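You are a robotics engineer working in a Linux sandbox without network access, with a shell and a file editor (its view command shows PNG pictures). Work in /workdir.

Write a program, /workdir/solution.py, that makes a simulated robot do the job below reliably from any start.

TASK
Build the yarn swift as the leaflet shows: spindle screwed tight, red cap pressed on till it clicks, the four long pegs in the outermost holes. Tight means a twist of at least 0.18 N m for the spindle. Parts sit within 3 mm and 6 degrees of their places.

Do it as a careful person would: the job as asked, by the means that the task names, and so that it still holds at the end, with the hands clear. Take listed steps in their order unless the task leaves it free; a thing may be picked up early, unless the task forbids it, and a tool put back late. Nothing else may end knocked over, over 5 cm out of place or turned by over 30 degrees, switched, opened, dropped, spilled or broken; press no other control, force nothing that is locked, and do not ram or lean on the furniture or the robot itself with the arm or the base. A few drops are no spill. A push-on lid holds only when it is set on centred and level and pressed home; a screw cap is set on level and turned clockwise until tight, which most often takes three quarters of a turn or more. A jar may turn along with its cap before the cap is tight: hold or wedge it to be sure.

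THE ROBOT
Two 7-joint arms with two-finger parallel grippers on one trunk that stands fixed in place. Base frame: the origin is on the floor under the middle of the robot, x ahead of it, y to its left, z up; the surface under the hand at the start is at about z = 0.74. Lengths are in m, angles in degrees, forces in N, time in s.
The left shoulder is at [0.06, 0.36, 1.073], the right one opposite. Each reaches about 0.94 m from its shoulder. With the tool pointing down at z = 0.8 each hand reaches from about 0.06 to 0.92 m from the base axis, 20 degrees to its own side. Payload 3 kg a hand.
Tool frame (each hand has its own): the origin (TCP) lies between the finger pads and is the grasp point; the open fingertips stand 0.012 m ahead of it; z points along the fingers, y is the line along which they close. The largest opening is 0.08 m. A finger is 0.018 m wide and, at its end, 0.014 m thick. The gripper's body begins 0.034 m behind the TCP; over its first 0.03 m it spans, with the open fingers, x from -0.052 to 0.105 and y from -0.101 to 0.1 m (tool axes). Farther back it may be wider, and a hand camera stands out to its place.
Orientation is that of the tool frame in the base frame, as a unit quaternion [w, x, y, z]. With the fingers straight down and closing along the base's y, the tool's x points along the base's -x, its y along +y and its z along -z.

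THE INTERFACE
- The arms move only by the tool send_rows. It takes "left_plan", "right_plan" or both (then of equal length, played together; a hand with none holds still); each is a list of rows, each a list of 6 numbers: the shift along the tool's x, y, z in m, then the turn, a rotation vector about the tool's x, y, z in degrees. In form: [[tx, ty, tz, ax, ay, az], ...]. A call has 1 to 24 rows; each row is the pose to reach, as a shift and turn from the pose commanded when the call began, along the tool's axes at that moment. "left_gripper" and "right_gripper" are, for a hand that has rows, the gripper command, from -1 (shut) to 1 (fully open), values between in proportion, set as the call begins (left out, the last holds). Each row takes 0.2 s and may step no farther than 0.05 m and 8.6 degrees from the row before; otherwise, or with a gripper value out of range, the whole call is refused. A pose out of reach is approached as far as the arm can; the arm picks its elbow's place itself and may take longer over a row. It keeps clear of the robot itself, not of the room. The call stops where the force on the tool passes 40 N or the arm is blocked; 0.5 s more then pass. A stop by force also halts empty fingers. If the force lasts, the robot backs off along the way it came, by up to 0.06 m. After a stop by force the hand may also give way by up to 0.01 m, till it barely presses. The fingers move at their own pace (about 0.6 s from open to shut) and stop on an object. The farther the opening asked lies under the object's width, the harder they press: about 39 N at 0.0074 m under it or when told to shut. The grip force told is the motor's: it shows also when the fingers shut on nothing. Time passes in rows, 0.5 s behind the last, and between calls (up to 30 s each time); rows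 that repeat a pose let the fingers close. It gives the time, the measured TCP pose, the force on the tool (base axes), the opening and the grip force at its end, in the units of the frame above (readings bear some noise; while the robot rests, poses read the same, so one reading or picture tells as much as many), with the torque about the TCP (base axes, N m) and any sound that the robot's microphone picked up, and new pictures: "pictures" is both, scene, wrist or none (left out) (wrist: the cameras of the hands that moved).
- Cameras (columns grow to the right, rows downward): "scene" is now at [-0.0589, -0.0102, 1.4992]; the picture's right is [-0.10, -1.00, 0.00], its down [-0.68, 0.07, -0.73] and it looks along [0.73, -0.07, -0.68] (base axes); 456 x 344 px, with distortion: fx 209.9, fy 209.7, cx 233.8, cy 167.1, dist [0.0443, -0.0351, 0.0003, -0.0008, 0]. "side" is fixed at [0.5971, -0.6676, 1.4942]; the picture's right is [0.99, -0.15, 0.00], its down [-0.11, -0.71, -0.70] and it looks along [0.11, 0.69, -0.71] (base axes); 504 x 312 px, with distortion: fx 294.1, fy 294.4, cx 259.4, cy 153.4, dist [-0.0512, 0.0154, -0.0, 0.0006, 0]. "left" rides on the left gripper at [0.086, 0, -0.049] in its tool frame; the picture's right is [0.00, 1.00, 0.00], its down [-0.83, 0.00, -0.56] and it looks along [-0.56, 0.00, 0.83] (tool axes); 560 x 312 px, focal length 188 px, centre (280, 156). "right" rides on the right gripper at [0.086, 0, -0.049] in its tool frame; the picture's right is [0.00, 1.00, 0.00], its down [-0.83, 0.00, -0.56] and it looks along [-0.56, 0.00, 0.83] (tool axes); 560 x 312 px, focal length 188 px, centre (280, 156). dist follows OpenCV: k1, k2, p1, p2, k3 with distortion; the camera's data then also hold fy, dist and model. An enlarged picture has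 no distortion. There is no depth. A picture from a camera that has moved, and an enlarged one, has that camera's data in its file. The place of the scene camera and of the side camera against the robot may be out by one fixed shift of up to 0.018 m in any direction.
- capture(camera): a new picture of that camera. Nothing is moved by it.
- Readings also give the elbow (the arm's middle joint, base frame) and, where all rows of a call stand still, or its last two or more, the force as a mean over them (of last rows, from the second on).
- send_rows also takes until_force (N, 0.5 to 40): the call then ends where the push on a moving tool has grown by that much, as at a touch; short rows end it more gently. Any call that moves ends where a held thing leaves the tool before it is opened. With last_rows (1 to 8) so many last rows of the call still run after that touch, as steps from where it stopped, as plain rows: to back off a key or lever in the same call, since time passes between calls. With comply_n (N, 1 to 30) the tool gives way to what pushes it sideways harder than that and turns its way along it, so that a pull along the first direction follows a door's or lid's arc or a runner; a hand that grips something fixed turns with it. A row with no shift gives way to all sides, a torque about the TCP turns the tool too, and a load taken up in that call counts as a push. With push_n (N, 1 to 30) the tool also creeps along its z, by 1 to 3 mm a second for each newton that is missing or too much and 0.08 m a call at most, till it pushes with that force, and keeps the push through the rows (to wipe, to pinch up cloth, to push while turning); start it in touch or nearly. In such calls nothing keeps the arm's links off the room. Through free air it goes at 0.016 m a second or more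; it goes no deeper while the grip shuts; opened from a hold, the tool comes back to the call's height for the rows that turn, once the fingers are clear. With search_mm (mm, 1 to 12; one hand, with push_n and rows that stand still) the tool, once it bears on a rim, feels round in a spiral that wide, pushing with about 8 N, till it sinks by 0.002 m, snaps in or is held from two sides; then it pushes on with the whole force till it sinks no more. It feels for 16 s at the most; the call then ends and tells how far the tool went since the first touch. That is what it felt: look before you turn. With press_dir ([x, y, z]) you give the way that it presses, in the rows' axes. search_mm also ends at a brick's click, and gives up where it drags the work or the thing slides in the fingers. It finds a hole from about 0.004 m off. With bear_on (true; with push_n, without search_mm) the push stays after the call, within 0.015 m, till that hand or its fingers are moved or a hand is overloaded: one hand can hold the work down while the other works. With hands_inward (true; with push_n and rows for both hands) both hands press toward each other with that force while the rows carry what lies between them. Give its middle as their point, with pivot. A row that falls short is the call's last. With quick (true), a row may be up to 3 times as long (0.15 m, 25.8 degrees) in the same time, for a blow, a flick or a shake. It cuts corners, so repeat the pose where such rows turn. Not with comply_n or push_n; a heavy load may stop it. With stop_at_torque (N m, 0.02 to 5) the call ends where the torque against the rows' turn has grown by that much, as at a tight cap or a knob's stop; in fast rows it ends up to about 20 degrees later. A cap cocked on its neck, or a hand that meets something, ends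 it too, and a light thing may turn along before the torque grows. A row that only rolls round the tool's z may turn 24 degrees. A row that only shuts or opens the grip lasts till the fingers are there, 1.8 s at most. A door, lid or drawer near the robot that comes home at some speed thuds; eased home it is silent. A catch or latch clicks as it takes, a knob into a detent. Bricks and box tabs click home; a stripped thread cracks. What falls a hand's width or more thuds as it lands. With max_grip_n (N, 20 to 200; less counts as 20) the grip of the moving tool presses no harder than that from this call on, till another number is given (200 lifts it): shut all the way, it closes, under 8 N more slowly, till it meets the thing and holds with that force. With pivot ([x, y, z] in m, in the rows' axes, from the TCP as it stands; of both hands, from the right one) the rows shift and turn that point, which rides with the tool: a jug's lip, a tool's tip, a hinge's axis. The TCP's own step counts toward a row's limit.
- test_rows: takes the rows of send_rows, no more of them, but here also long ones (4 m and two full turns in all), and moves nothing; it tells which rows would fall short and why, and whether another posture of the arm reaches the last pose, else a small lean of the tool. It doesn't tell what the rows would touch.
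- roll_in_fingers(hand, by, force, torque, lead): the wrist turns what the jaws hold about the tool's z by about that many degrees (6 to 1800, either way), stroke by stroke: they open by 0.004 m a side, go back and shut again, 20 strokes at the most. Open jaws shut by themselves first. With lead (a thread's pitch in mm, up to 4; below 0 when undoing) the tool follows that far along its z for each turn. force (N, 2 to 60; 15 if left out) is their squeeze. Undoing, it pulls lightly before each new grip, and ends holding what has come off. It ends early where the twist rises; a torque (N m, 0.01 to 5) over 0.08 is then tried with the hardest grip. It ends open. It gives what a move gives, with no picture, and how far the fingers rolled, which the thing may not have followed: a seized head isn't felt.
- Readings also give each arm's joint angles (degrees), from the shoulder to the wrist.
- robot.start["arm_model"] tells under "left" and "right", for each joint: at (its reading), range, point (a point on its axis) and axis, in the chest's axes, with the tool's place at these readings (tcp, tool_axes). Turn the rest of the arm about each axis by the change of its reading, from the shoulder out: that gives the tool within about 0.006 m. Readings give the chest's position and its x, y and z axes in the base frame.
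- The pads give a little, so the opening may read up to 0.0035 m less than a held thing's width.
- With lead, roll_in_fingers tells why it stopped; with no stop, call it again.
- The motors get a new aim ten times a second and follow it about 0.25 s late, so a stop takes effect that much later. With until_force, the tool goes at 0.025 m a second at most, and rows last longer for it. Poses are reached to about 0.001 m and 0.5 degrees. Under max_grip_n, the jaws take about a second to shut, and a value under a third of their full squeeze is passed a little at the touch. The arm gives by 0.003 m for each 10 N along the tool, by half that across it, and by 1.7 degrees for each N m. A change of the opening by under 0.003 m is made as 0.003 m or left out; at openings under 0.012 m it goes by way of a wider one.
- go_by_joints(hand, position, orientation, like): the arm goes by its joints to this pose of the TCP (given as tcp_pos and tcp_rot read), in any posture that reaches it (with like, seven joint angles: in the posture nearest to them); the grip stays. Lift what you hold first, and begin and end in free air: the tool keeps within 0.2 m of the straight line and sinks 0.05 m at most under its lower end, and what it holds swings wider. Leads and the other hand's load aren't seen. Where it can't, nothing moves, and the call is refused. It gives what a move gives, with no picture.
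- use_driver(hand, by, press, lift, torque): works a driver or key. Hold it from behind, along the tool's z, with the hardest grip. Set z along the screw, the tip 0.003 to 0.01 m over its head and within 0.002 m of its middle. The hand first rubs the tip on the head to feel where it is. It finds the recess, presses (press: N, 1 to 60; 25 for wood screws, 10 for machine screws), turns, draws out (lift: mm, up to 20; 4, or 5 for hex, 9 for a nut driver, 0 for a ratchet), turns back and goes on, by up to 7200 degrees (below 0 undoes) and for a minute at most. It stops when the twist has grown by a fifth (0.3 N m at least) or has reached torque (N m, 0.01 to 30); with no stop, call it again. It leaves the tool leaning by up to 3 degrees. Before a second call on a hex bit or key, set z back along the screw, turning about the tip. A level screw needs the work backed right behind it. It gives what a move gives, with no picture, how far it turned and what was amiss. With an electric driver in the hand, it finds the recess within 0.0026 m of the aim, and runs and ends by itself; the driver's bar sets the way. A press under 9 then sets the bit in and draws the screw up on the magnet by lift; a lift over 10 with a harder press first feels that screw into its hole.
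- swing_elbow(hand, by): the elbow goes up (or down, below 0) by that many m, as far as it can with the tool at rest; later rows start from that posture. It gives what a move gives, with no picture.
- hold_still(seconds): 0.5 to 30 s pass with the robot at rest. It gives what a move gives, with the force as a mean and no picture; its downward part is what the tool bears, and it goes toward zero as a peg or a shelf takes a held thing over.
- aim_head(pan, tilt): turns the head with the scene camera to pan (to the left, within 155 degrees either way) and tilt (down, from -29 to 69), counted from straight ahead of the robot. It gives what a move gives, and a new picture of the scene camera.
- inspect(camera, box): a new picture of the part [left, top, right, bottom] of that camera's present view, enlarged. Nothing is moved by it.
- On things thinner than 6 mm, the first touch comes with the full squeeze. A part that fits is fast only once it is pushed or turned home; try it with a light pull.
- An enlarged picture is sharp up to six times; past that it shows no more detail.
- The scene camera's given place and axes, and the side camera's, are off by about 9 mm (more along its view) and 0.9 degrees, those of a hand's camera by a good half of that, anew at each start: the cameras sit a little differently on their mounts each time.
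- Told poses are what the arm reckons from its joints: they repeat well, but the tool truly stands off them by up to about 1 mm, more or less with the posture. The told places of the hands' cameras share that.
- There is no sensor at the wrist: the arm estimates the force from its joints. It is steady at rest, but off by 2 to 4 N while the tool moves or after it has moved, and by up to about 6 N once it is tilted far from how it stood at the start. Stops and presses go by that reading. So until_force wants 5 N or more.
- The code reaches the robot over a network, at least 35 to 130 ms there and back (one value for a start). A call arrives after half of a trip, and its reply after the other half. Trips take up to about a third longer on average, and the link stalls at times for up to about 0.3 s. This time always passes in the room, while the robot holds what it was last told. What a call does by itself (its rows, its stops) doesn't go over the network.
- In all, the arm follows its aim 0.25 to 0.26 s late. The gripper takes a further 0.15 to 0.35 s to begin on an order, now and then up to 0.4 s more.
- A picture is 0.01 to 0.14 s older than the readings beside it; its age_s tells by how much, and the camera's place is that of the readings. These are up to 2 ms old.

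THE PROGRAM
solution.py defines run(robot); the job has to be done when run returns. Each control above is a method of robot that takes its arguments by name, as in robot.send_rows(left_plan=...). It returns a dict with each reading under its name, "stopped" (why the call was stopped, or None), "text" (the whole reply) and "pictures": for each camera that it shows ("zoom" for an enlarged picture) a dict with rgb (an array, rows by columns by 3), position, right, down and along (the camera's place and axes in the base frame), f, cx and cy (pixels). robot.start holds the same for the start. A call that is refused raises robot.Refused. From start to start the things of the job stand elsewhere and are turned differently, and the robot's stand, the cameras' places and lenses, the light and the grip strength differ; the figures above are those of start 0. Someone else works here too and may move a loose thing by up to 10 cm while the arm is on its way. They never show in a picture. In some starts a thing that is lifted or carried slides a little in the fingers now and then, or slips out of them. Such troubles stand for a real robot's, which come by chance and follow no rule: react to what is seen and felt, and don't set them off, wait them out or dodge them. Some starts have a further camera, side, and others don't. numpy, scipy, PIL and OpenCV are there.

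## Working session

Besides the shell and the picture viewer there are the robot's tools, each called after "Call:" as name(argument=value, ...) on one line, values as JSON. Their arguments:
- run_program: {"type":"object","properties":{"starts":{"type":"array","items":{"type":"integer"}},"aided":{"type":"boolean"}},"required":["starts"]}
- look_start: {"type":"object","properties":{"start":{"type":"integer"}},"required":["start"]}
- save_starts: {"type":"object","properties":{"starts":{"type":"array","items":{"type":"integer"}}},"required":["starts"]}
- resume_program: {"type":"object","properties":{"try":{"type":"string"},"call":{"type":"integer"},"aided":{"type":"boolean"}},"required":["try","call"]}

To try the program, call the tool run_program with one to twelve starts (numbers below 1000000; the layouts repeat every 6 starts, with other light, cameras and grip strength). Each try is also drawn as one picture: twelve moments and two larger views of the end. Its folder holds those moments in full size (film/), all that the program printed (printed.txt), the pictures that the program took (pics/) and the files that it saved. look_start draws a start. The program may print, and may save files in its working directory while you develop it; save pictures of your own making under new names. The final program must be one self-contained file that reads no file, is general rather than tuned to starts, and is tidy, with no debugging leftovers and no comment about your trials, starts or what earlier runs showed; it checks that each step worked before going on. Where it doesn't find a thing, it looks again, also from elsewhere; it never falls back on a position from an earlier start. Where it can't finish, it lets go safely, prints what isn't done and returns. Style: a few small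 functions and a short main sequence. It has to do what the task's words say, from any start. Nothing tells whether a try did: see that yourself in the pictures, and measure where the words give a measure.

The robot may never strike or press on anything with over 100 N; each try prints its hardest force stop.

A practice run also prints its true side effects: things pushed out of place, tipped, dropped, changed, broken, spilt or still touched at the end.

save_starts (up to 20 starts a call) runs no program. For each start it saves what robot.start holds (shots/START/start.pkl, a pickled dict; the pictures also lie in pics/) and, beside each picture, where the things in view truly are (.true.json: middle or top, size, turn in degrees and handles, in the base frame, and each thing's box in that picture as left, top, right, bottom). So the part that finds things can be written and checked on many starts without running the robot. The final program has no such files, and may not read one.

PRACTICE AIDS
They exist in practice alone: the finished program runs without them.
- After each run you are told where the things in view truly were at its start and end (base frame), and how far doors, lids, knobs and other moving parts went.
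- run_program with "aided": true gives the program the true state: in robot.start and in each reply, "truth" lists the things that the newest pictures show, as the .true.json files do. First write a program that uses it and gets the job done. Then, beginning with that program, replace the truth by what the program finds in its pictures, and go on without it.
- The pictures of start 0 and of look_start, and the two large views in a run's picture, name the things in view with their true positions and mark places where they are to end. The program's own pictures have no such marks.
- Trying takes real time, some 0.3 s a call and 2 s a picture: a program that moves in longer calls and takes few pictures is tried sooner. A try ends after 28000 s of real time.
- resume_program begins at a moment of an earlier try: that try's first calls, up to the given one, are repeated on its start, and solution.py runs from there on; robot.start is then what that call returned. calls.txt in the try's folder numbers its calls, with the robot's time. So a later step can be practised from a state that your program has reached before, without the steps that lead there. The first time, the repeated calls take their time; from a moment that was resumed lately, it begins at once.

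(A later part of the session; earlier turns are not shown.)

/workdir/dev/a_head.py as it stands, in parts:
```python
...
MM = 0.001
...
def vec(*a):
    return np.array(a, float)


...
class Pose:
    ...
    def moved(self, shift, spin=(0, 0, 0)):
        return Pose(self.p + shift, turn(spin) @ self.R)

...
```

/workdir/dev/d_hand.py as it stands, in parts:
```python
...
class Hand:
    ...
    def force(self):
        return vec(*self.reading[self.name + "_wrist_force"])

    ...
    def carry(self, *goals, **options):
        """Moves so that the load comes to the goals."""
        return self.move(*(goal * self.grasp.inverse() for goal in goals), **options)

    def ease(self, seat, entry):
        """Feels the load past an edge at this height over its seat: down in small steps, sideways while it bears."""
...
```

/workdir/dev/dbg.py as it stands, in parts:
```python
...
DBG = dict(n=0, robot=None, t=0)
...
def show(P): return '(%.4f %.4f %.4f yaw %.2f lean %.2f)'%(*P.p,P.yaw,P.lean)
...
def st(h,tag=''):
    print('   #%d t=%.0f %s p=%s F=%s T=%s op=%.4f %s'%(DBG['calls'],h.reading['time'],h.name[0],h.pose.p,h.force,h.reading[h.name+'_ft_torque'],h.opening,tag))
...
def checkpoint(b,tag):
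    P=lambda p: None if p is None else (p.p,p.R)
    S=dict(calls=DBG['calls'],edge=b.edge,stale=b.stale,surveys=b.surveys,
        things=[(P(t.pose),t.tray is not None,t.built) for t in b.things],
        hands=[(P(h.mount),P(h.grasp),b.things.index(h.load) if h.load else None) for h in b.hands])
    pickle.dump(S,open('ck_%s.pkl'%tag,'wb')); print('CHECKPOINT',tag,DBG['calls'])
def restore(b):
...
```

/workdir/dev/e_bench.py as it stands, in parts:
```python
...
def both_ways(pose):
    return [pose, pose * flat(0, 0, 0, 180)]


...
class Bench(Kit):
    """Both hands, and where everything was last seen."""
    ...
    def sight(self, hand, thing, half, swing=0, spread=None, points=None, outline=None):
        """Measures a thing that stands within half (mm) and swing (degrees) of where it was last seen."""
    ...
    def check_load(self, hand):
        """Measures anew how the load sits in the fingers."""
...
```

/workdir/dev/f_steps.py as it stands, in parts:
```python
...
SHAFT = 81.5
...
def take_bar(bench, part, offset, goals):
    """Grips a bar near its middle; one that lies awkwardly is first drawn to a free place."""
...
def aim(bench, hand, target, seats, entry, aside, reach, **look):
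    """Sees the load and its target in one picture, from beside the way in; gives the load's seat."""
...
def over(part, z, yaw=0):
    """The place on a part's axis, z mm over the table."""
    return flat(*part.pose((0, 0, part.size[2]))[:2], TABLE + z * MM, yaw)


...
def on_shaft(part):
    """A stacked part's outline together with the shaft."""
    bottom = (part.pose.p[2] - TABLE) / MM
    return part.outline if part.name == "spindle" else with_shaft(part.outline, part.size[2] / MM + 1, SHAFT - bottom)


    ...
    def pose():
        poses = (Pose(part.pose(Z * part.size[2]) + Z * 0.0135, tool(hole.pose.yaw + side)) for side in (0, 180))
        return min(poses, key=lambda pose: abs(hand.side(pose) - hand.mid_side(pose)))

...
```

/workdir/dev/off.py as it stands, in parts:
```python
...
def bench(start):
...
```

```bash
cd /workdir/dev; cat f_steps.py g_main.py; cat dbg.py m3.py mk.sh s.sh q.sh p.sh off.py
```

```text
# ---------------------------------------------------------------- steps

SHAFT = 81.5
TIGHT = 0.18


def shift(bench, part, goal):
    """Moves a bar to another place on the table."""
    goal = min(both_ways(goal), key=lambda g: abs(wrap(g.yaw - part.pose.yaw)))
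    hand = bench.pick(part, bar_grips((35, 60, -35, 80, -60, 95, -80, 108, -100), (0, 10, 20, 30, -10, 40)), [goal])
    hand.rise(5 * MM)
    bench.travel(hand, (goal * hand.grasp.inverse()).moved(Z * 5 * MM))
    bench.check_load(hand)
    hand.carry(goal, step=2 * MM, until_force=8)
    bench.release(hand)
    part.pose = flat(*part.pose.p[:2], TABLE, part.pose.yaw)
    bench.sight(hand, part, 8)


def park(bench, arm):
    """Lays an arm aside, along the table's edge, to clear the middle."""
    places = [flat(bench.edge + x, y, TABLE, 90) for y in (-0.44, -0.5, 0.5) for x in np.arange(0.04, 0.2, 0.005)]
    free = [p for p in places if bench.clearance(p(arm.hull), [arm]) > 0.034]
    if not free:
        raise Trouble(f"no room for the {arm.name}")
    shift(bench, arm, free[0])


def set_foot(bench):
    """Brings the foot to a place that both hands reach and where the arms can swing."""
    places = [flat(bench.edge + x, y, TABLE, 90) for x in (0.14, 0.16, 0.18) for y in (-0.03, -0.06, 0, -0.09, 0.03)]

    def room(place):
        feet = np.vstack([place(bench.foot.hull), (place * flat(0, 0, 0, 90))(bench.cross.hull)])
        arms = place(circle(230, 55)[:, :3] * MM)
        return min(bench.clearance(feet, [bench.foot]), bench.clearance(arms) + 0.01, 0.025)
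    shift(bench, bench.foot, max(places, key=room))
    bench.foot.built = True


def take_bar(bench, part, offset, goals):
    """Grips a bar near its middle; one that lies awkwardly is first drawn to a free place."""
    grips = bar_grips((offset,), (0, 10, -10, 20))
    if not bench.holding(part) and not bench.choose(part, part.pose, grips, goals)[0]:
        shifts = sorted((vec(x, y, 0) for x in grid(0.16, 0.04) for y in grid(0.2, 0.04)), key=norm)
        places = (part.pose.moved(s) for s in shifts)
        free = (p for p in places if p.p[0] > bench.edge + 0.04 and bench.clearance(p(part.hull), [part]) > 0.03)
        place = next((p for p in free if bench.choose(part, p, grips, goals, 0.015)[0]), None)
        if not place:
            raise Trouble(f"no room to grip the {part.name}")
        shift(bench, part, place)
    return bench.pick(part, grips, goals)


def aim(bench, hand, target, seats, entry, aside, reach, **look):
    """Sees the load and its target in one picture, from beside the way in; gives the load's seat."""
    part = hand.load

    def effort(seat):
        tcp = seat.moved(Z * entry) * hand.grasp.inverse()
        return abs(hand.side(tcp) - hand.side(hand.pose)) + 1000 * (not bench.admits(hand, tcp, part, 0.012))

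    if part.tray:
        hand.rise(0.025, step=0.005)
        part.tray = None
    seat = min(seats(), key=effort)
    tcp = seat * hand.grasp.inverse()
    bench.make_way(hand)
    bench.travel(hand, tcp.moved(Z * (entry + 0.01) + turn(Z * hand.side(tcp)) @ aside * MM))
    bench.check_load(hand)
    points = np.vstack([seat.p + Z * entry, flat(*seat.p[:2], target.pose.p[2])(circle(reach, 0)[:, :3] * MM)])
    bench.sight(hand, target, 6 if target.is_round else 12, points=points, **look)
    seat = min(seats(), key=effort)
    hand.carry(seat.moved(Z * (entry + 0.005)), step=0.02)
    return seat


def lower(hand, seat, entries, stop=0):
    """Brings the load down over each edge in turn, to `stop` over its seat."""
    if all(hand.ease(seat, entry) for entry in entries):
        hand.carry(seat.moved(Z * stop), step=2 * MM, until_force=7)
        if hand.load.pose.p[2] - seat.p[2] < stop + 2 * MM:
            return
    hand.carry(seat.moved(Z * (entries[0] + 0.01)), step=4 * MM)
    raise Trouble(f"the {hand.load.name} does not go down")


def let_go(bench, hand, seat):
    """Releases the load and checks that it sits in its seat."""
    part = hand.load
    bench.release(hand)
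    part.pose = seat
    lean = part.play if part.is_round else 2
    bench.sight(hand, part, 4, spread=(3, 3, 3, lean, lean, 3))
    if norm(part.pose.p - seat.p) > 3 * MM or part.pose.lean > 4:
        raise Trouble(f"the {part.name} does not sit in its place")
    part.pose = Pose((*part.pose.p[:2], seat.p[2]), part.pose.R if part.is_round else turn(Z * part.pose.yaw))
    part.built = True


# The cross foot's way into the lap, as shifts (mm) and tilts about its middle (degrees): each notch
# takes hold of the other foot with one wall first and draws it into line.
LAP = [(42, 3, 30, 0, 10), (42, 3, 20, 0, 10), (42, -2, 20, 0, 10), (42, -9, 16.5, 0, 0), (42, -9, 13, 4, 0),
       (2.5, -9, 10, 4, 0), (-2, -9, 9.8, 4, 0), (-9, -9, 8, 0, 0), (-9, -9, 0, 0, 0)]


def cross_feet(bench):
    def seats():
        return both_ways(flat(*bench.foot.pose.p[:2], TABLE, bench.foot.pose.yaw + 90))

    hand = take_bar(bench, bench.cross, 35, seats())
    seat = aim(bench, hand, bench.foot, seats, 0.02, vec(0, 60, 0), 80)
    way = max(both_ways(seat), key=lambda s: (s.inverse() * seat * hand.grasp.inverse()).p[0])
    poses = [way * Pose(vec(x, y, z) * MM, turn((roll, pitch, 0))) * way.inverse() * seat for x, y, z, pitch, roll in LAP]
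    hand.carry(poses[0])
    hand.carry(*poses[1:], step=2 * MM, spin=1.5, until_force=10)
    if bench.cross.pose.p[2] > TABLE + 3 * MM:
        hand.rise(0.025, step=4 * MM)
        raise Trouble("the cross foot does not go into the lap")
    bench.place(bench.foot, flat(*poses[-1].p, bench.foot.pose.yaw))
    let_go(bench, hand, poses[-1])


def over(part, z, yaw=0):
    """The place on a part's axis, z mm over the table."""
    return flat(*part.pose((0, 0, part.size[2]))[:2], TABLE + z * MM, yaw)


def set_spindle(bench):
    def seats():
        return any_way(over(bench.cross, 9))

    spindle = bench.spindle
    hand = bench.pick(spindle, round_grips(spindle, 56, (0,)), seats())
    seat = aim(bench, hand, bench.cross, seats, 0.011, vec(-25, 0, 0), 25)
    lower(hand, seat, (0.011,))
    hand.load, spindle.pose, spindle.built = None, over(spindle, 2), True


def wind(hand, shaft, strokes):
    """Turns the spindle by its shaft until it is down and the fingers begin to slide on it."""
    for _ in range(strokes):
        hand.jaws(0.02)
        hand.move(Pose(shaft, tool(hand.mid_side(hand.pose) + 140)), step=0.01, spin=8.4)
        hand.jaws(0)
        hand.press(15)
        height = hand.pose.p[2]
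        hand.press(15, 270, 48)
        sunk = height - hand.pose.p[2]
        print("   stroke", "%.1f" % (sunk / MM), hand.pose.p)  # DEBUG
        hand.relax()
        if sunk > 2.5 * MM:
            break
    hand.jaws(0.05)


def tighten(bench, hand, push):
    """Twists the spindle by its collar while pressing the feet on the table; gives whether it is tight."""
    cross, radius, spin = bench.cross, 0.015, 30
    grip = Pose((*cross.pose.p[:2], TABLE + 0.042), tool(heading(cross.pose.p - hand.shoulder) + 10 * hand.sign, 40))
    hand.move(hand.pose.moved(Z * 0.04), grip.moved(Z * 0.06))
    bench.sight(hand, cross, 5, 12)
    before = cross.pose.yaw
    hand.move(grip.moved((cross.pose.p - grip.p) * (1, 1, 0)), step=0.005, until_force=10)
    hand.jaws(0)
    hand.press(push)
    height = hand.pose.p[2]
    hand.press(push, spin, 12)
    sunk = height - hand.pose.p[2]
    hand.relax()
    hand.jaws(0.05)
    hand.rise(0.06)
    bench.sight(hand, cross, 5, spin + 2)
    # Pads that slide round the collar slide down it too, in the ratio of the twisting force to the push.
    twist = radius * push * radius * np.radians(spin) / sunk if sunk > MM else 0
    print("   feet turned %.1f sunk %.1f twist %.2f" % (wrap(before - cross.pose.yaw), sunk / MM, twist))  # DEBUG
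    return twist > 1.2 * TIGHT or wrap(before - cross.pose.yaw) > 4


def screw_spindle(bench):
    spindle = bench.spindle
    hand = min(bench.hands, key=lambda hand: norm(hand.pose.p - spindle.pose.p))
    for strokes, push in ((12, 10), (1, 8), (3, 10), (1, 6)):
        wind(hand, vec(*spindle.pose.p[:2], TABLE + 0.062), strokes)
        if tighten(bench, hand, push):
            bench.sight(hand, spindle, 3, spread=(1, 1, 6, 0.5, 0.5, 3))
            if spindle.pose.p[2] < TABLE + 4.5 * MM:
                spindle.pose = over(spindle, 2)
                return
        hand.move(Pose(spindle.pose.p + Z * 0.11, tool(hand.side(hand.pose))))
    raise Trouble("the spindle does not get tight")


def on_shaft(part):
    """A stacked part's outline together with the shaft."""
    bottom = (part.pose.p[2] - TABLE) / MM
    return part.outline if part.name == "spindle" else with_shaft(part.outline, part.size[2] / MM + 1, SHAFT - bottom)


def stack_ring(bench, ring, below, z):
    def seats():
        return any_way(over(below, z))

    entry = (SHAFT - z) * MM
    grips = round_grips(ring, ring.size[2] / 2 / MM, (25, 10), (7, 9, 10.5))
    hand = bench.pick(ring, grips, [seat.moved(Z * entry) for seat in seats()])
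    seat = aim(bench, hand, below, seats, entry, vec(-28, 0, 0), 22, outline=on_shaft(below))
    gaps = (gap for gap in np.arange(0.5, 12) * MM if bench.admits(hand, seat.moved(Z * gap) * hand.grasp.inverse(), ring, 0))
    lower(hand, seat, (entry,), next(gaps, 0.008))
    let_go(bench, hand, seat)


def stack_arm(bench, arm, below, along, angle):
    def seats():
        return both_ways(over(below, 51, along.pose.yaw + angle))

    entry = (SHAFT - 51) * MM
    hand = take_bar(bench, arm, 30, [seat.moved(Z * entry) for seat in seats()])
    seat = aim(bench, hand, below, seats, entry, vec(0, 60, 0), 22 if below.is_round else 70, outline=on_shaft(below))
    lower(hand, seat, (entry, 0.008) if below is bench.dark else (entry,))
    let_go(bench, hand, seat)


def press_cap(bench):
    def seats():
        return any_way(over(bench.washer, 73))

    cap, entry = bench.cap, (SHAFT - 73) * MM
    hand = bench.pick(cap, round_grips(cap, 15, (0,)), [seat.moved(Z * entry) for seat in seats()])
    seat = aim(bench, hand, bench.washer, seats, entry, vec(-28, 0, 0), 22, outline=on_shaft(bench.washer))
    hand.ease(seat, entry)
    for force in (12, 20, 28):
        reply = hand.press(force, rows=6)
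        if "snap" in reply["text"]:
            break
    let_go(bench, hand, seat)


def spin(bench, angle):
    """Turns the arms on the spindle."""
    def arc(arm, grip):
        return [arm.pose.moved(0, Z * a) * grip for a in np.linspace(0, angle, 2 + int(abs(angle) / 4))]

    ways = [(hand, arm, grip) for grip in bar_grips((100,), (0, 15, -15)) for arm in (bench.dark, bench.pale)
            for hand in reversed(bench.hands)
            if bench.admits(hand, arm.pose * grip, arm) and all(hand.reaches(p.moved(p.p / 50)) for p in arc(arm, grip))]
    if not ways:
        raise Trouble("no way to turn the arms")
    hand, arm, grip = ways[0]
    bench.make_way(hand)
    bench.travel(hand, (arm.pose * grip).moved(Z * HOVER), 0.042)
    bench.sight(hand, arm, 4, 8)
    bench.close_on(hand, arm, grip)
    hand.follow(arc(arm, arm.pose.inverse() * hand.pose), until_force=12)
    bench.place(arm, flat(*arm.pose.p, (hand.pose * grip.inverse()).yaw))
    hand.jaws(0.042)
    hand.rise(HOVER, step=0.02)
    bench.sight(hand, arm, 4, 5)


def socket(arm, radius):
    """The stretch of an arm round one of its holes."""
    def outline(eye):
        edges = arm.outline(eye + X * radius) - vec(radius, 0, 0, 0, 0, 0)
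        return edges[np.abs(edges[:, 0]) < 50]

    hole = Thing(f"hole in the {arm.name}", (40, 30, 16), arm.colours, outline)
    hole.pose, hole.whole = arm.pose * Pose(X * radius * MM), arm
    return hole


def peg_in(bench, hole):
    return next((p for p in bench.rotor if p.is_round and p.built and norm(p.pose.p - hole.pose.p) < 0.03), None)


def brace(bench, hole):
    """Sets the right hand's shut fingers just over this end of an arm, or over its peg, so that it cannot rise."""
    hand, part = bench.hands[0], peg_in(bench, hole) or hole

    def pose():
        poses = (Pose(part.pose(Z * part.size[2]) + Z * 0.0135, tool(hole.pose.yaw + side)) for side in (0, 180))
        return min(poses, key=lambda pose: abs(hand.side(pose) - hand.mid_side(pose)))

    bench.travel(hand, pose().moved(Z * 0.05), 0.05)
    bench.sight(hand, part, 8, 2, (9, 9, 1, 2, 2, 3))
    hand.jaws(0)
    hand.move(pose().moved(Z * 0.008))
    hand.move(pose(), step=0.002)
    bench.helper = hand


def push_home(hand, helper, seat):
    """Pushes the peg into its hole in small steps, while the helper keeps the arm level."""
    stop, free = helper.pose.moved(-Z * MM), hand.force[2]
    log = []  # DEBUG
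    for _ in range(30):
        height, push = (hand.pose * hand.grasp).p[2] - seat.p[2], hand.force[2] - free
        log.append("%.0f:%.0f" % (height / MM, push))  # DEBUG
        if push > (28 if height > 0 else 16) or height < -7 * MM:
            break
        hand.carry(seat.moved(Z * (height - 2.5 * MM)))
        helper.move(stop)
    print("   push", *log)  # DEBUG
    for _ in range(8):
        if hand.force[2] - free > 5:
            hand.rise(1.5 * MM)
            helper.rise(1.5 * MM)
    helper.rise(0.03, step=4 * MM)
    if height > MM:
        hand.rise(0.02, step=4 * MM)
        raise Trouble(f"the {hand.load.name} does not go into its hole")


def set_peg(bench, peg, places):
    """Pushes the peg into the nearest of these holes that is still free."""
    def seats():
        return [seat for seat in any_way(flat(*hole.pose(Z * 2 * MM)))
                if not hand or abs((seat * hand.grasp.inverse()).R[:, 1] @ hole.pose.R[:, 0]) < 0.1]

    def bearing(place):
        return wrap(heading(socket(*place).pose.p - bench.dark.pose.p) - 90)

    arm, radius = min((p for p in places if not peg_in(bench, socket(*p))), key=lambda p: abs(bearing(p)))
    if abs(bearing((arm, radius))) > 22:
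        spin(bench, -bearing((arm, radius)))
    brace(bench, socket(arm, -np.sign(radius) * 210))
    hand, hole, grips = None, socket(arm, radius), round_grips(peg, peg.size[2] / MM - 16, (0, 15, 30))
    hand = bench.pick(peg, grips, [s.moved(Z * 0.03) for s in seats()])
    seat = flat(*peg.pose.p[:2], hole.pose.p[2] + 2 * MM, peg.pose.yaw)
    if norm(peg.pose.p - seat.p) > 0.014 or norm(seat.p - hole.pose.p) > 0.008:
        seat = aim(bench, hand, hole, seats, 0.014, vec(-25, 0, 0), 30, spread=(9, 9, 3, 1, 1, 3))
    helper, bench.helper = bench.helper, None
    push_home(hand, helper, seat)
    let_go(bench, hand, seat)


def finish(bench):
    """Turns the arms to halfway between the feet."""
    angle = wrap(bench.foot.pose.yaw + 45 - bench.dark.pose.yaw, 90)
    if abs(angle) > 3:
        spin(bench, angle)


# ---------------------------------------------------------------- the job

def plan(b):
    """The steps in the leaflet's order, each with its arguments."""
    outer = [(arm, radius) for arm in (b.dark, b.pale) for radius in (210, -210)]
    return [("clear the pale arm away", park, b.pale), ("clear the dark arm away", park, b.dark),
            ("swift foot", set_foot), ("cross foot", cross_feet),
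            ("spindle set in", set_spindle), ("spindle tight", screw_spindle),
            ("spacer ring", stack_ring, b.spacer, b.spindle, 36),
            ("bearing washer", stack_ring, b.bearing, b.spacer, 46),
            ("dark arm", stack_arm, b.dark, b.bearing, b.foot, 45),
            ("pale arm", stack_arm, b.pale, b.dark, b.dark, 90),
            ("top washer", stack_ring, b.washer, b.pale, 67), ("red cap", press_cap),
            *[(peg.name, set_peg, peg, outer) for peg in b.pegs],
            ("yarn end peg", set_peg, b.blue, [(b.pale, 75), (b.pale, -75)]), ("arms between the feet", finish)]


def attempt(bench, step, *parts, tries=5):
    """Does a step; after a mishap it looks over the table again and starts the step anew."""
    for left in reversed(range(tries)):
        try:
            if bench.stale:
                bench.survey()
            return step(bench, *parts)
        except Trouble as trouble:
            print(f"{step.__name__}: {trouble}")
            bench.stale = isinstance(trouble, Lost)
            if not left:
                raise


def run(robot):
    bench = Bench(robot)
    steps = plan(bench)
    try:
        bench.prepare()
        while steps:
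            attempt(bench, *steps[0][1:])
            steps.pop(0)
    except (Trouble, robot.Refused) as trouble:
        print(f"Stopped ({trouble}). Not done:", ", ".join(step[0] for step in steps))
    for hand in bench.hands:
        bench.retire(hand)


np.set_printoptions(precision=4, suppress=True, linewidth=170)
import os, pickle
DBG = dict(n=0, robot=None, t=0)
def draw(pic, outline, pose, scale=2, col=(0,255,0), im=None):
    if im is None: im=cv2.resize(np.ascontiguousarray(pic.rgb[:,:,::-1]).astype(np.uint8),None,fx=scale,fy=scale,interpolation=cv2.INTER_CUBIC)
    for u in pic.trace(outline,pose)[1]:
        cv2.circle(im,tuple(np.round(((u+.5)*scale-.5)*8).astype(int).tolist()),int(4*scale)+2,col,-1,cv2.LINE_AA,3)
    return im
def show(P): return '(%.4f %.4f %.4f yaw %.2f lean %.2f)'%(*P.p,P.yaw,P.lean)
TRUE={'dark arm':'dark swift arm','pale arm':'pale swift arm','red cap':'spindle cap'}
def true_of(name,p):
    name=name.replace('held ',''); name=TRUE.get(name,name)
    if name.startswith('skein'): name='skein peg'
    c=[t for t in DBG.get('truth',[]) if t['name']==name]
    if not c: return ''
    t=min(c,key=lambda t:norm(vec(*t['centre'])-p))
    return 'true %s bot %.3f yaw %s tilt %s'%(t['centre'][:2],t['foot_top_z'][0],t['yaw'],t['tilt'])
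def log_fit(pic, outline, pose, q, name, more=''):
    DBG['n']+=1
    print('  fit %d %s q=%.2f %s %s'%(DBG['n'],name,q,show(pose),true_of(name,pose.p)),*more)
    im=draw(pic,outline,pose,1); cv2.putText(im,"%s %.2f"%(name,q),(63,13),0,0.45,(0,255,255),1)
    cv2.imwrite('fit%03d.jpg'%DBG['n'],im)
    if q<0.75 or DBG.get('keep'): keep(pic,'fit%03d'%DBG['n'],pose)
def keep(pic,name,pose):
    P=lambda p:(p.p,p.R)
    pickle.dump(dict(png=cv2.imencode('.png',pic.rgb.astype(np.uint8))[1],f=pic.f,c=pic.centre+.5,tcp=P(pic.tcp),mount=P(pic.tcp.inverse()*pic.camera),screens=[(P(a),b,c) for a,b,c in pic.screens],pose=P(pose),truth=DBG.get('truth')),open(name+'.pkl','wb'))
def unkeep(f):
    d=pickle.load(open(f,'rb'))
    return Picture(dict(rgb=cv2.imdecode(d['png'],1),f=d['f'],cx=d['c'][0],cy=d['c'][1]),Pose(*d['tcp']),Pose(*d['mount']),[(Pose(*a),b,c) for a,b,c in d['screens']]),Pose(*d['pose']),d['truth']
_call=Hand.call
STD=('time','left_','right_','chest','head pan','stops so far')
def _logged(self,control,**a):
    r=_call(self,control,**a)
    if 'truth' in r and r.get('pictures'):
        T=r['truth']; DBG['truth']=T['things'] if isinstance(T,dict) else T
    DBG['calls']=DBG.get('calls',0)+1
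    if control not in ('inspect','capture'):
        extra=[l for l in r['text'].split('\n') if not l.startswith(STD) and 'joints allow' not in l]
        opts={k:v for k,v in a.items() if not k.endswith('_plan') and not k.endswith('_gripper')}
        extra=[l.replace('the force on the tool changed by as much as was asked','touch').split('; the commanded')[0] for l in extra]; opts.pop('press_dir',0)
        key=str(extra)[:30]; same=key==DBG.get('last') and 'reach' in key; DBG['last']=key if extra else DBG.get('last')
        if (extra and not same) or DBG.get('v'): st(self,'%s %s'%(opts,extra))
    return r
Hand.call=_logged
def st(h,tag=''):
    print('   #%d t=%.0f %s p=%s F=%s T=%s op=%.4f %s'%(DBG['calls'],h.reading['time'],h.name[0],h.pose.p,h.force,h.reading[h.name+'_ft_torque'],h.opening,tag))
import base64
def checkpoint(b,tag):
    P=lambda p: None if p is None else (p.p,p.R)
    S=dict(calls=DBG['calls'],edge=b.edge,stale=b.stale,surveys=b.surveys,
        things=[(P(t.pose),t.tray is not None,t.built) for t in b.things],
        hands=[(P(h.mount),P(h.grasp),b.things.index(h.load) if h.load else None) for h in b.hands])
    pickle.dump(S,open('ck_%s.pkl'%tag,'wb')); print('CHECKPOINT',tag,DBG['calls'])
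def restore(b):
    S=pickle.loads(base64.b64decode(CK)); P=lambda p: None if p is None else Pose(*p)
    DBG['calls']=S['calls']; b.edge,b.stale,b.surveys=S['edge'],S['stale'],S['surveys']
    for t,(p,tray,built) in zip(b.things,S['things']):
        t.pose,t.built=P(p),built
        if not tray: t.tray=None
    for h,(m,g,l) in zip(b.hands,S['hands']):
        h.mount,h.grasp,h.load=P(m),P(g),None if l is None else b.things[l]
TAGS='p1 p2 foot cross spindle tight spacer bearing dark pale washer cap peg0 peg1 peg2 peg3 blue finish'.split()
def run(robot):
    b=Bench(robot); steps=list(zip(TAGS,plan(b))); tag='prep'
    try:
        if CK:
            restore(b); steps=steps[TAGS.index(TAG)+1:] if TAG in TAGS else steps
        else:
            b.prepare(); checkpoint(b,'prep')
        for tag,(name,step,*a) in steps:
            attempt(b,step,*a,tries=3)
            checkpoint(b,tag)
        for hand in b.hands: b.retire(hand)
        print('ALL DONE')
    except Trouble as t:
        print('FAILED',tag,t)
    print(' '*1300+'.')
#!/bin/bash
# usage: mk.sh main.py [run tag] -> debug build
cd /workdir; cat dev/a_head.py dev/b_vision.py dev/c_kit.py dev/d_hand.py dev/e_bench.py dev/f_steps.py dev/g_main.py dev/dbg.py $1 > solution.py
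if [ -n "$2" ]; then f=$(ls runs/$2*/ck_$3.pkl | head -1); echo "TAG='$3'; CK='$(base64 -w0 $f)'" >> solution.py; python -c "import pickle;print('$f',pickle.load(open('$f','rb'))['calls'])"; else echo "CK=None" >> solution.py; fi
python -m py_compile solution.py
#!/bin/bash
# s.sh RUN : one line of events per start
for d in /workdir/runs/$1_*; do echo "== $(basename $d): $(grep -vE '^ +(fit|#|stroke|push|eased|feet)|^[ .]*$' $d/printed.txt | awk '/^CHECKPOINT/{last=$2"@"$3; next}{printf "[%s] %s; ",last,$0}' | cut -c1-${W:-700})"; done
#!/bin/bash
# q.sh run : log without the good fits
f=$(ls -d /workdir/runs/$1* | head -1)/printed.txt
grep -vE "fit .* q=(0\.[89]|1\.)|^ *File|^ *~|^ *\^|eased [0-9]$" $f | sed -e 's/lean //' -e "s/'until_force'/uf/; s/'//g; s/  */ /g" | grep -vE "^[ .]*$" | cut -c1-${W:-170} | awk '/^CHECKPOINT/{printf "[%s %s] ",$2,$3; next} /^ stroke/{printf "s%s ",$2; next}{print}'
#!/bin/bash
# p.sh run [from] [to] : compact print of a run's log
f=$(ls -d /workdir/runs/$1* | head -1)/printed.txt
sed -n "${2:-1},${3:-999}p" $f | sed -e "s/, 'press_dir': \[[^]]*\]//" -e 's/lean //' -e "s/'until_force'/uf/; s/'//g; s/  */ /g" | cut -c1-${W:-260}
import json,pickle,glob,sys
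src=''.join(open('/workdir/dev/%s.py'%n).read() for n in 'a_head b_vision c_kit d_hand e_bench f_steps g_main dbg'.split())
exec(src)
np.set_printoptions(precision=4, suppress=True, linewidth=170)
class R: pass
def bench(start):
    r=R(); r.start=pickle.load(open('/workdir/shots/%d/start.pkl'%start,'rb'))
    b=Bench(r); T={}
    for f in sum([glob.glob('/workdir/shots/%d/pics/*.true.json'%k) for k in range(start%6,20,6)],[]):
        j=json.load(open(f)); j=j['things'] if isinstance(j,dict) else j
        for t in j: T[(t['name'],tuple(t['centre']))]=t
    def get(n): return [t for t in T.values() if t['name']==n]
    def P(t,dy=0): return flat(*t['centre'][:2],TABLE,t['yaw']+dy)
    for th,n in ((b.foot,'swift foot'),(b.cross,'cross foot'),(b.dark,'dark swift arm'),(b.pale,'pale swift arm'),(b.board,'parts board')):
        th.pose=P(get(n)[0])
    bl=get('yarn end peg')[0]; b.holder.pose=P(bl,90)*Pose((0.09,0,0))
    for t in b.things:
        if t.tray: t.pose=t.tray.pose*t.slot
    b.edge=0.534
    return b
```

View /workdir/start0/pics/000_side.png

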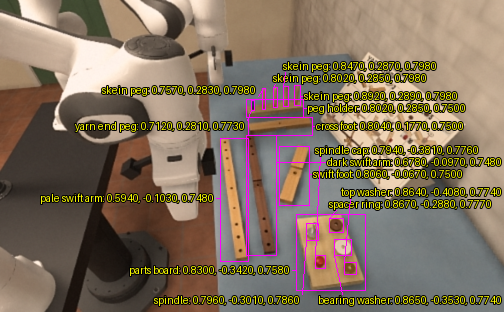

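```bash
cd /workdir; dev/s.sh 044; dev/q.sh 044_start6 | tail -40; cat dev/mont.py dev/m4.py; ls runs/044_start6* | head -20
```

```text
== 044_start10: [cross@85] set_spindle: the spindle is not seen in the fingers; [cross@85] set_spindle: the spindle is not seen in the fingers; [cross@85] set_spindle: the spindle is not seen in the fingers; [cross@85] FAILED spindle the spindle is not seen in the fingers; 
== 044_start11: [p2@48] set_foot: the fingers met something over the swift foot; [cap@383] set_peg: the skein peg 1 does not sit in its place; [finish@759] FAILED finish the left hand was stopped on its way: out of reach; 
== 044_start6: [dark@282]    not eased [ 0.3274 -0.0826  7.4587] 4.8; [dark@282] stack_arm: the pale arm does not go down; [dark@282] stack_arm: the pale arm does not go down; [dark@282]    not eased [ 0.1081 -0.0418  7.9527] 4.0; [dark@282] stack_arm: the pale arm does not go down; [dark@282] FAILED pale the pale arm does not go down; 
== 044_start7: [prep@10] park: the pale arm is not seen in the fingers; [prep@10] park: the pale arm is not seen in the fingers; [prep@10] park: the pale arm is not seen in the fingers; [prep@10] FAILED p1 the pale arm is not seen in the fingers; 
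== 044_start8: [finish@705] ALL DONE; 
== 044_start9: [foot@64] cross_feet: the cross foot does not go into the lap; [peg2@569] set_peg: the skein peg 4 slipped out of the fingers; [finish@729] FAILED finish the left hand was stopped on its way: out of reach; 
[prep 10]  fit 4 cross foot q=0.78 (0.8021 0.1779 0.7399 yaw 1.74 0.03) true [0.804, 0.177] bot 0.740 yaw 2.0 tilt 0 0.51 0.54 0.78
 fit 6 peg holder q=0.69 (0.8011 0.2854 0.7400 yaw 2.40 0.01) true [0.802, 0.285] bot 0.740 yaw -87.0 tilt 0 0.69
[p1 36] [p2 49] [foot 63] [cross 94]  fit 28 spindle q=0.77 (0.7960 -0.3018 0.7455 yaw -87.98 0.10) true [0.796, -0.301] bot 0.746 yaw -92.0 tilt 0
 fit 30 held spindle q=0.79 (0.6561 -0.0236 0.7716 yaw -90.25 0.60) true [0.656, -0.023] bot 0.771 yaw -94.0 tilt 0
[spindle 115] s1.5 s1.1 s0.9 s1.5 s1.1 s0.9 s1.2 s1.1 s7.7  feet turned 4.1 sunk 2.3 twist 0.51
[tight 212]  fit 38 spindle q=0.78 (0.6794 -0.0202 0.7422 yaw 0.00 0.17) true [0.679, -0.02] bot 0.742 yaw -103.0 tilt 0
[spacer 236] [bearing 259] [dark 282]  #302 t=596 r p=[ 0.7042 -0.0007 0.8272] F=[-0.9 2.2 -2.4] T=[-0.23, -0.25, -0.02] op=0.0299 {uf: 8} [stopped in row 5 (right hand): touch]
 not eased [ 0.3274 -0.0826 7.4587] 4.8
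stack_arm: the pale arm does not go down
 #340 t=637 r p=[ 0.7033 -0.0014 0.8276] F=[-0.7 0.5 -3.4] T=[-0.08, -0.34, -0.01] op=0.0299 {uf: 8} [stopped in row 5 (right hand): touch]
 #351 t=649 r p=[ 0.7036 -0.0011 0.8115] F=[1.3 0.1 0.1] T=[-0.03, 0.0, 0.08] op=0.0296 {uf: 7} [stopped in row 4 (right hand): touch]
stack_arm: the pale arm does not go down
 not eased [ 0.1081 -0.0418 7.9527] 4.0
stack_arm: the pale arm does not go down
FAILED pale the pale arm does not go down
import sys, cv2, numpy as np, glob, os
def mont(files, out, cols=3, rot=False, label=True, scale=1):
    ims=[]
    for f in files:
        i=cv2.imread(f)
        if rot: i=cv2.rotate(i,cv2.ROTATE_180)
        if scale!=1: i=cv2.resize(i,None,fx=scale,fy=scale,interpolation=cv2.INTER_AREA if scale<1 else cv2.INTER_CUBIC)
        if label: cv2.putText(i,os.path.basename(f)[:-4],(3,13),0,0.45,(0,255,255),1)
        ims.append(i)
    h=max(i.shape[0] for i in ims); w=max(i.shape[1] for i in ims)
    ims=[cv2.copyMakeBorder(i,0,h-i.shape[0],0,w-i.shape[1],0) for i in ims]
    while len(ims)%cols: ims.append(np.zeros_like(ims[0]))
    cv2.imwrite(out,np.vstack([np.hstack(ims[i:i+cols]) for i in range(0,len(ims),cols)]))
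if __name__=='__main__':
    a=sys.argv[1:]; rot='-r' in a
    sc=[float(x[2:]) for x in a if x.startswith('-s')]
    a=[x for x in a if not x.startswith('-')]
    mont(a[2:],a[0],int(a[1]),rot,scale=sc[0] if sc else 1)
def run(robot):
    b=bench=Bench(robot); restore(b)
    peg=b.pegs[0]; hole=socket(b.dark,210 if b.dark.pose.R[1,0]>0 else -210)
    def seats(): return any_way(flat(*hole.pose((0, 0, 2 * MM))))
    grips=round_grips(peg, 88, (0,))
    hand = bench.pick(peg, grips, [s.moved(Z * 0.03) for s in seats()])
    seat = aim(bench, hand, hole, seats, 0.014, vec(-25, 0, 0), 30, spread=(9, 9, 3, 1, 1, 3))
    checkpoint(b,'aimed')
    b.dark.pose=None
    for z in (13,10,7,4,1):
        hand.carry(seat.moved(Z*z*MM),step=2*MM); st(hand,z)
        bench.sight(hand, hole, 4, spread=(9, 9, 9, 1, 1, 3))
    hand.load=None; hand.jaws(0.026); st(hand)
    peg.pose=seat
    bench.sight(hand, peg, 4, spread=(9, 9, 9, 3, 3, 3))
    hand.rise(HOVER)
    bench.sight(hand, peg, 4, spread=(9, 9, 9, 3, 3, 3))
    print(' '*1300+'.')
calls.txt
ck_bearing.pkl
ck_cross.pkl
ck_dark.pkl
ck_foot.pkl
ck_p1.pkl
ck_p2.pkl
ck_prep.pkl
ck_spacer.pkl
ck_spindle.pkl
ck_tight.pkl
film
film.png
fit001.jpg
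fit002.jpg
fit003.jpg
fit004.jpg
fit005.jpg
fit006.jpg
fit006.pkl
```

```bash
cd /workdir; grep -n "CHECKPOINT dark" runs/044_start6/printed.txt; sed -n '/CHECKPOINT bearing/,$p' runs/044_start6/printed.txt | cut -c1-200 | head -40; for s in 8 9 11; do echo == $s; sed -n '/CHECKPOINT dark/,/CHECKPOINT pale/p' runs/044_start$s/printed.txt | cut -c1-200 | tail -7; done; tail -c 1500 runs/044_start6/calls.txt
```

```text
73:CHECKPOINT dark 282
CHECKPOINT bearing 259
  fit 45 dark arm q=1.00 (0.6363 -0.4403 0.7396 yaw 90.25 lean 0.22) true [0.636, -0.44] bot 0.740 yaw -90.0 tilt 0
  fit 46 held dark arm q=1.00 (0.6359 -0.4400 0.7399 yaw 90.37 lean 0.32) true [0.636, -0.44] bot 0.740 yaw -90.0 tilt 0
  fit 47 held dark arm q=1.00 (0.6355 -0.0604 0.8327 yaw 130.43 lean 0.62) true [0.635, -0.06] bot 0.832 yaw -50.0 tilt 0
  fit 48 bearing washer q=0.83 (0.6808 -0.0206 0.7855 yaw -90.34 lean 0.56) true [0.68, -0.02] bot 0.786 yaw -92.0 tilt 0
   eased 6
  fit 49 dark arm q=0.96 (0.6816 -0.0205 0.7902 yaw 130.37 lean 1.16) true [0.681, -0.02] bot 0.791 yaw -50.0 tilt 0
CHECKPOINT dark 282
  fit 50 pale arm q=1.00 (0.5714 -0.4400 0.7406 yaw 90.09 lean 0.05) true [0.571, -0.44] bot 0.740 yaw -90.0 tilt 0
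  fit 51 held pale arm q=1.00 (0.5709 -0.4402 0.7402 yaw 90.30 lean 0.15) true [0.571, -0.44] bot 0.740 yaw -90.0 tilt 0
  fit 52 held pale arm q=0.99 (0.7191 -0.0662 0.8300 yaw -139.59 lean 0.62) true [0.719, -0.066] bot 0.828 yaw 40.0 tilt 0
  fit 53 dark arm q=0.85 (0.6813 -0.0199 0.7899 yaw 130.34 lean 0.23) true [0.681, -0.02] bot 0.791 yaw -50.0 tilt 0
   eased 6
   #302 t=596 r p=[ 0.7042 -0.0007  0.8272] F=[-0.9  2.2 -2.4] T=[-0.23, -0.25, -0.02] op=0.0299 {'until_force': 8} ['stopped in row 5 (right hand): touch']
   not eased [ 0.3274 -0.0826  7.4587] 4.8
stack_arm: the pale arm does not go down
  fit 54 held pale arm q=0.99 (0.7199 -0.0652 0.8324 yaw -139.78 lean 1.83) true [0.72, -0.065] bot 0.824 yaw 40.0 tilt 2
  fit 55 dark arm q=0.88 (0.6808 -0.0210 0.7902 yaw 130.65 lean 0.30) true [0.68, -0.021] bot 0.791 yaw -50.0 tilt 0
   eased 5
   #340 t=637 r p=[ 0.7033 -0.0014  0.8276] F=[-0.7  0.5 -3.4] T=[-0.08, -0.34, -0.01] op=0.0299 {'until_force': 8} ['stopped in row 5 (right hand): touch']
   eased 9
   #351 t=649 r p=[ 0.7036 -0.0011  0.8115] F=[1.3 0.1 0.1] T=[-0.03, 0.0, 0.08] op=0.0296 {'until_force': 7} ['stopped in row 4 (right hand): touch']
stack_arm: the pale arm does not go down
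  fit 56 held pale arm q=1.00 (0.7188 -0.0674 0.8275 yaw -139.27 lean 0.14) true [0.718, -0.067] bot 0.827 yaw 40.0 tilt 0
  fit 57 dark arm q=0.87 (0.6804 -0.0209 0.7901 yaw 130.77 lean 0.47) true [0.68, -0.021] bot 0.791 yaw -50.0 tilt 0
   eased 5
   not eased [ 0.1081 -0.0418  7.9527] 4.0
stack_arm: the pale arm does not go down
FAILED pale the pale arm does not go down
                                                                                                                                                                                                        
== 8
  fit 47 held pale arm q=1.00 (0.5737 -0.4405 0.7401 yaw 89.93 lean 0.15) true [0.574, -0.441] bot 0.740 yaw -90.0 tilt 0
  fit 48 held pale arm q=0.99 (0.7125 -0.0721 0.8315 yaw -152.03 lean 0.11) true [0.713, -0.072] bot 0.831 yaw 28.0 tilt 0
  fit 49 dark arm q=0.92 (0.6858 -0.0179 0.7907 yaw 117.48 lean 0.25) true [0.686, -0.018] bot 0.791 yaw -63.0 tilt 0
   eased 7
   eased 22
  fit 50 pale arm q=0.98 (0.6856 -0.0177 0.7919 yaw -152.55 lean 0.16) true [0.686, -0.018] bot 0.791 yaw 27.0 tilt 0
CHECKPOINT pale 323
== 9
  fit 51 held pale arm q=1.00 (0.6861 -0.0675 0.8322 yaw -145.81 lean 0.54) true [0.686, -0.067] bot 0.831 yaw 34.0 tilt 0
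  fit 52 dark arm q=0.85 (0.6543 -0.0170 0.7909 yaw 123.43 lean 0.04) true [0.655, -0.017] bot 0.791 yaw -57.0 tilt 0
   eased 6
   #305 t=592 r p=[ 0.6795 -0.0006  0.828 ] F=[-0.4  1.  -3.4] T=[0.13, 0.29, -0.14] op=0.0298 {'until_force': 8} ['stopped in row 4 (right hand): touch']
   eased 11
  fit 53 pale arm q=1.00 (0.6541 -0.0169 0.7913 yaw -146.10 lean 0.23) true [0.654, -0.016] bot 0.791 yaw 34.0 tilt 0
CHECKPOINT pale 321
== 11
  fit 55 held pale arm q=0.99 (0.5734 -0.4405 0.7401 yaw 90.05 lean 0.05) true [0.574, -0.44] bot 0.740 yaw -90.0 tilt 0
  fit 56 held pale arm q=1.00 (0.7143 -0.0698 0.8328 yaw -144.79 lean 0.25) true [0.714, -0.07] bot 0.831 yaw 35.0 tilt 0
  fit 57 dark arm q=0.91 (0.6809 -0.0206 0.7907 yaw 125.16 lean 0.15) true [0.681, -0.021] bot 0.791 yaw -55.0 tilt 0
   eased 7
   eased 6
  fit 58 pale arm q=0.98 (0.6801 -0.0205 0.7917 yaw -144.81 lean 0.23) true [0.681, -0.02] bot 0.791 yaw 35.0 tilt 0
CHECKPOINT pale 333
s send_rows
323 617.3 s send_rows
324 618.3 s send_rows
325 619.3 s send_rows
326 620.3 s send_rows
327 621.3 s send_rows
328 623.9 s send_rows
329 626.1 s send_rows
330 626.2 s capture
331 626.4 s inspect
332 628.0 s send_rows
333 629.0 s send_rows
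334 630.0 s send_rows
335 631.0 s send_rows
336 632.0 s send_rows
337 633.0 s send_rows
338 634.0 s send_rows
339 635.0 s send_rows
340 636.6 s send_rows
341 637.6 s send_rows
342 638.6 s send_rows
343 639.6 s send_rows
344 640.6 s send_rows
345 641.6 s send_rows
346 642.6 s send_rows
347 643.6 s send_rows
348 644.6 s send_rows
349 645.7 s send_rows
350 646.7 s send_rows
351 648.6 s send_rows
352 651.5 s send_rows
353 653.7 s send_rows
354 653.8 s capture
355 654.0 s inspect
356 655.8 s send_rows
357 656.8 s send_rows
358 657.8 s send_rows
359 658.8 s send_rows
360 659.8 s send_rows
361 660.8 s send_rows
362 661.8 s send_rows
363 662.8 s send_rows
364 664.6 s send_rows
365 665.6 s send_rows
366 666.6 s send_rows
367 667.6 s send_rows
368 668.6 s send_rows
369 669.7 s send_rows
370 670.7 s send_rows
371 671.7 s send_rows
372 672.7 s send_rows
373 673.7 s send_rows
374 674.7 s send_rows
375 675.7 s send_rows
376 676.7 s send_rows
377 677.7 s send_rows
378 678.7 s send_rows
379 679.7 s send_rows
380 680.7 s send_rows
381 681.7 s send_rows
382 682.8 s send_rows
383 683.8 s send_rows
384 684.8 s send_rows
385 685.8 s send_rows
386 686.8 s send_rows
387 687.8 s send_rows
388 688.8 s send_rows
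389 689.8 s send_rows
390 692.6 s send_rows
```

```bash
cd /workdir; cat > dev/m4.py <<'EOF'
def run(robot):
    b=bench=Bench(robot); restore(b)
    arm,below,along,angle=b.pale,b.dark,b.dark,90
    def seats():
        return both_ways(over(below, 51, along.pose.yaw + angle))
    entry = (SHAFT - 51) * MM
    hand = take_bar(bench, arm, 30, [seat.moved(Z * entry) for seat in seats()])
    seat = aim(bench, hand, below, seats, entry, vec(0, 60, 0), 70, outline=on_shaft(below))
    hand.ease(seat,entry)
    hand.carry(seat.moved(Z*0.012),step=2*MM)
    checkpoint(b,'aimed'); print(show(seat))
    for z in np.arange(11,-3,-0.8):
        hand.carry(seat.moved(Z*z*MM)); st(hand,'%.1f %s'%(z,(arm.pose.p-seat.p)/MM))
        if hand.force[2]>15: break
    DBG['keep']=1
    bench.sight(hand, below, 3, 3, spread=(3,3,3,3,3,3))
    bench.check_load(hand)
    print(' '*1300+'.')
EOF
dev/mk.sh dev/m4.py 044_start6 dark
```

```text
runs/044_start6/ck_dark.pkl 282
```

Call:
resume_program(try="044_start6", call=282, aided=true)

```text
start 6: the program ran to its end; ended at 604 s after 29 calls; force stops 0; side effects: swift arm pale is still touched; swift arm pale does not stay where it was left; picture: runs/045_start6/film.png
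truly, at the start (base frame, m): swift foot middle [0.806, -0.067, 0.75], turned -117.0 degrees; cross foot middle [0.804, 0.177, 0.75], turned 2.0 degrees; spacer ring middle [0.867, -0.288, 0.777], turned -92.0 degrees; bearing washer middle [0.865, -0.353, 0.774], turned -92.0 degrees; top washer middle [0.864, -0.408, 0.774], turned -92.0 degrees; dark swift arm middle [0.678, -0.097, 0.748], turned -90.0 degrees; pale swift arm middle [0.594, -0.103, 0.748], turned -88.0 degrees; skein peg middle [0.757, 0.283, 0.798], turned -87.0 degrees; skein peg middle [0.802, 0.285, 0.798], turned -87.0 degrees; skein peg middle [0.847, 0.287, 0.798], turned -87.0 degrees; skein peg middle [0.892, 0.289, 0.798], turned -87.0 degrees; yarn end peg middle [0.712, 0.281, 0.773], turned -87.0 degrees; spindle middle [0.796, -0.301, 0.786], turned -92.0 degrees; spindle cap middle [0.794, -0.381, 0.776], turned -92.0 degrees; peg holder middle [0.802, 0.285, 0.75], turned -87.0 degrees
truly, at the end (base frame, m): swift foot middle [0.681, -0.019, 0.75], turned -95.0 degrees; cross foot middle [0.681, -0.019, 0.75], turned -5.0 degrees; spacer ring middle [0.681, -0.019, 0.781], turned -89.0 degrees; bearing washer middle [0.681, -0.019, 0.788], turned -92.0 degrees; top washer middle [0.864, -0.408, 0.774], turned -92.0 degrees; dark swift arm middle [0.681, -0.019, 0.799], turned -50.0 degrees; pale swift arm middle [0.681, -0.019, 0.812], turned 40.0 degrees; skein peg middle [0.757, 0.283, 0.798], turned -87.0 degrees; skein peg middle [0.802, 0.285, 0.798], turned -87.0 degrees; skein peg middle [0.847, 0.287, 0.798], turned -87.0 degrees; skein peg middle [0.892, 0.289, 0.798], turned -87.0 degrees; yarn end peg middle [0.712, 0.281, 0.773], turned -87.0 degrees; spindle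 middle [0.681, -0.019, 0.782], turned -103.0 degrees; spindle cap middle [0.794, -0.381, 0.776], turned -92.0 degrees; peg holder middle [0.802, 0.285, 0.75], turned -87.0 degrees; parts board middle [0.83, -0.342, 0.758], turned -92.0 degrees
.8193] F=[-1.1 -1.3 -0.8] T=[-0.03, -0.29, -0.02] op=0.0299 11.0 [ 0.5574  0.0268 11.663 ]
   #303 t=598 r p=[ 0.7041 -0.0006  0.8178] F=[ 1.7 -0.5  0. ] T=[0.06, -0.17, 0.11] op=0.0299 10.2 [-0.039  -0.1    10.3659]
   #304 t=599 r p=[ 0.7041 -0.0006  0.8176] F=[ 1.6 -1.2  0.2] T=[0.05, -0.19, 0.15] op=0.0299 9.4 [-0.0135 -0.1122 10.1449]
   #305 t=600 r p=[ 0.7036 -0.0003  0.8172] F=[-0.3 -3.1  3.2] T=[0.12, 0.03, 0.05] op=0.0299 8.6 [-0.1375  0.0736  9.3662]
   #306 t=601 r p=[ 0.7038 -0.0003  0.8171] F=[-3.1 -4.2  5.4] T=[0.23, -0.24, -0.05] op=0.0299 7.8 [-0.2001  0.2641  9.3988]
   #307 t=602 r p=[ 0.7039 -0.0002  0.817 ] F=[-5.  -5.2  9. ] T=[0.2, -0.19, -0.05] op=0.0299 7.0 [-0.1001  0.3641  9.2988]
   #308 t=603 r p=[0.7041 0.     0.8169] F=[-6.9 -5.1 15.5] T=[0.18, -0.12, -0.03] op=0.0299 6.2 [0.0999 0.5641 9.1988]
  fit 5 dark arm q=0.92 (0.6818 -0.0189 0.7907 yaw 130.21 lean 1.00) true [0.681, -0.019] bot 0.791 yaw -50.0 tilt 0
  fit 6 held pale arm q=0.37 (0.6819 -0.0184 0.8036 yaw -140.64 lean 1.13) true [0.681, -0.019] bot 0.776 yaw 40.0 tilt 7
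  fit 7 held pale arm q=0.95 (0.6806 -0.0201 0.8040 yaw -139.75 lean 6.90) true [0.681, -0.019] bot 0.776 yaw 40.0 tilt 7
                                                                                                                                                                                                                                                                                                                                                                                                                                                                                                                                                                                                                                                                                                                                                                                                                                                                                                                                                                                                                                                                                                                                                                                                                                                                                                                                                    .
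```

```bash
cd /workdir; cat runs/045_start6/printed.txt | cut -c1-200 | head -20; ls runs/045_start6/pics; python dev/mont.py pics/a.png 2 runs/045_start6/fit00{3,4,5,7}.jpg
```

```text
  fit 1 pale arm q=1.00 (0.5713 -0.4401 0.7406 yaw 90.13 lean 0.03) true [0.571, -0.44] bot 0.740 yaw -90.0 tilt 0
  fit 2 held pale arm q=1.00 (0.5711 -0.4401 0.7402 yaw 90.06 lean 0.13) true [0.571, -0.44] bot 0.740 yaw -90.0 tilt 0
  fit 3 held pale arm q=0.99 (0.7195 -0.0665 0.8320 yaw -139.88 lean 0.39) true [0.719, -0.066] bot 0.832 yaw 40.0 tilt 0
  fit 4 dark arm q=0.87 (0.6812 -0.0200 0.7901 yaw 130.31 lean 0.07) true [0.681, -0.02] bot 0.791 yaw -50.0 tilt 0
   eased 5
CHECKPOINT aimed 301
(0.6812 -0.0200 0.7910 yaw -139.69 lean 0.00)
   #302 t=597 r p=[ 0.7044 -0.0003  0.8193] F=[-1.1 -1.3 -0.8] T=[-0.03, -0.29, -0.02] op=0.0299 11.0 [ 0.5574  0.0268 11.663 ]
   #303 t=598 r p=[ 0.7041 -0.0006  0.8178] F=[ 1.7 -0.5  0. ] T=[0.06, -0.17, 0.11] op=0.0299 10.2 [-0.039  -0.1    10.3659]
   #304 t=599 r p=[ 0.7041 -0.0006  0.8176] F=[ 1.6 -1.2  0.2] T=[0.05, -0.19, 0.15] op=0.0299 9.4 [-0.0135 -0.1122 10.1449]
   #305 t=600 r p=[ 0.7036 -0.0003  0.8172] F=[-0.3 -3.1  3.2] T=[0.12, 0.03, 0.05] op=0.0299 8.6 [-0.1375  0.0736  9.3662]
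   #306 t=601 r p=[ 0.7038 -0.0003  0.8171] F=[-3.1 -4.2  5.4] T=[0.23, -0.24, -0.05] op=0.0299 7.8 [-0.2001  0.2641  9.3988]
   #307 t=602 r p=[ 0.7039 -0.0002  0.817 ] F=[-5.  -5.2  9. ] T=[0.2, -0.19, -0.05] op=0.0299 7.0 [-0.1001  0.3641  9.2988]
   #308 t=603 r p=[0.7041 0.     0.8169] F=[-6.9 -5.1 15.5] T=[0.18, -0.12, -0.03] op=0.0299 6.2 [0.0999 0.5641 9.1988]
  fit 5 dark arm q=0.92 (0.6818 -0.0189 0.7907 yaw 130.21 lean 1.00) true [0.681, -0.019] bot 0.791 yaw -50.0 tilt 0
  fit 6 held pale arm q=0.37 (0.6819 -0.0184 0.8036 yaw -140.64 lean 1.13) true [0.681, -0.019] bot 0.776 yaw 40.0 tilt 7
  fit 7 held pale arm q=0.95 (0.6806 -0.0201 0.8040 yaw -139.75 lean 6.90) true [0.681, -0.019] bot 0.776 yaw 40.0 tilt 7
                                                                                                                                                                                                        
329_zoom.json
329_zoom.png
331_zoom.json
331_zoom.png
335_right.json
335_right.png
338_right.json
338_right.png
339_zoom.json
339_zoom.png
357_right.json
357_right.png
358_right.json
358_right.png
359_right.json
359_right.png
```

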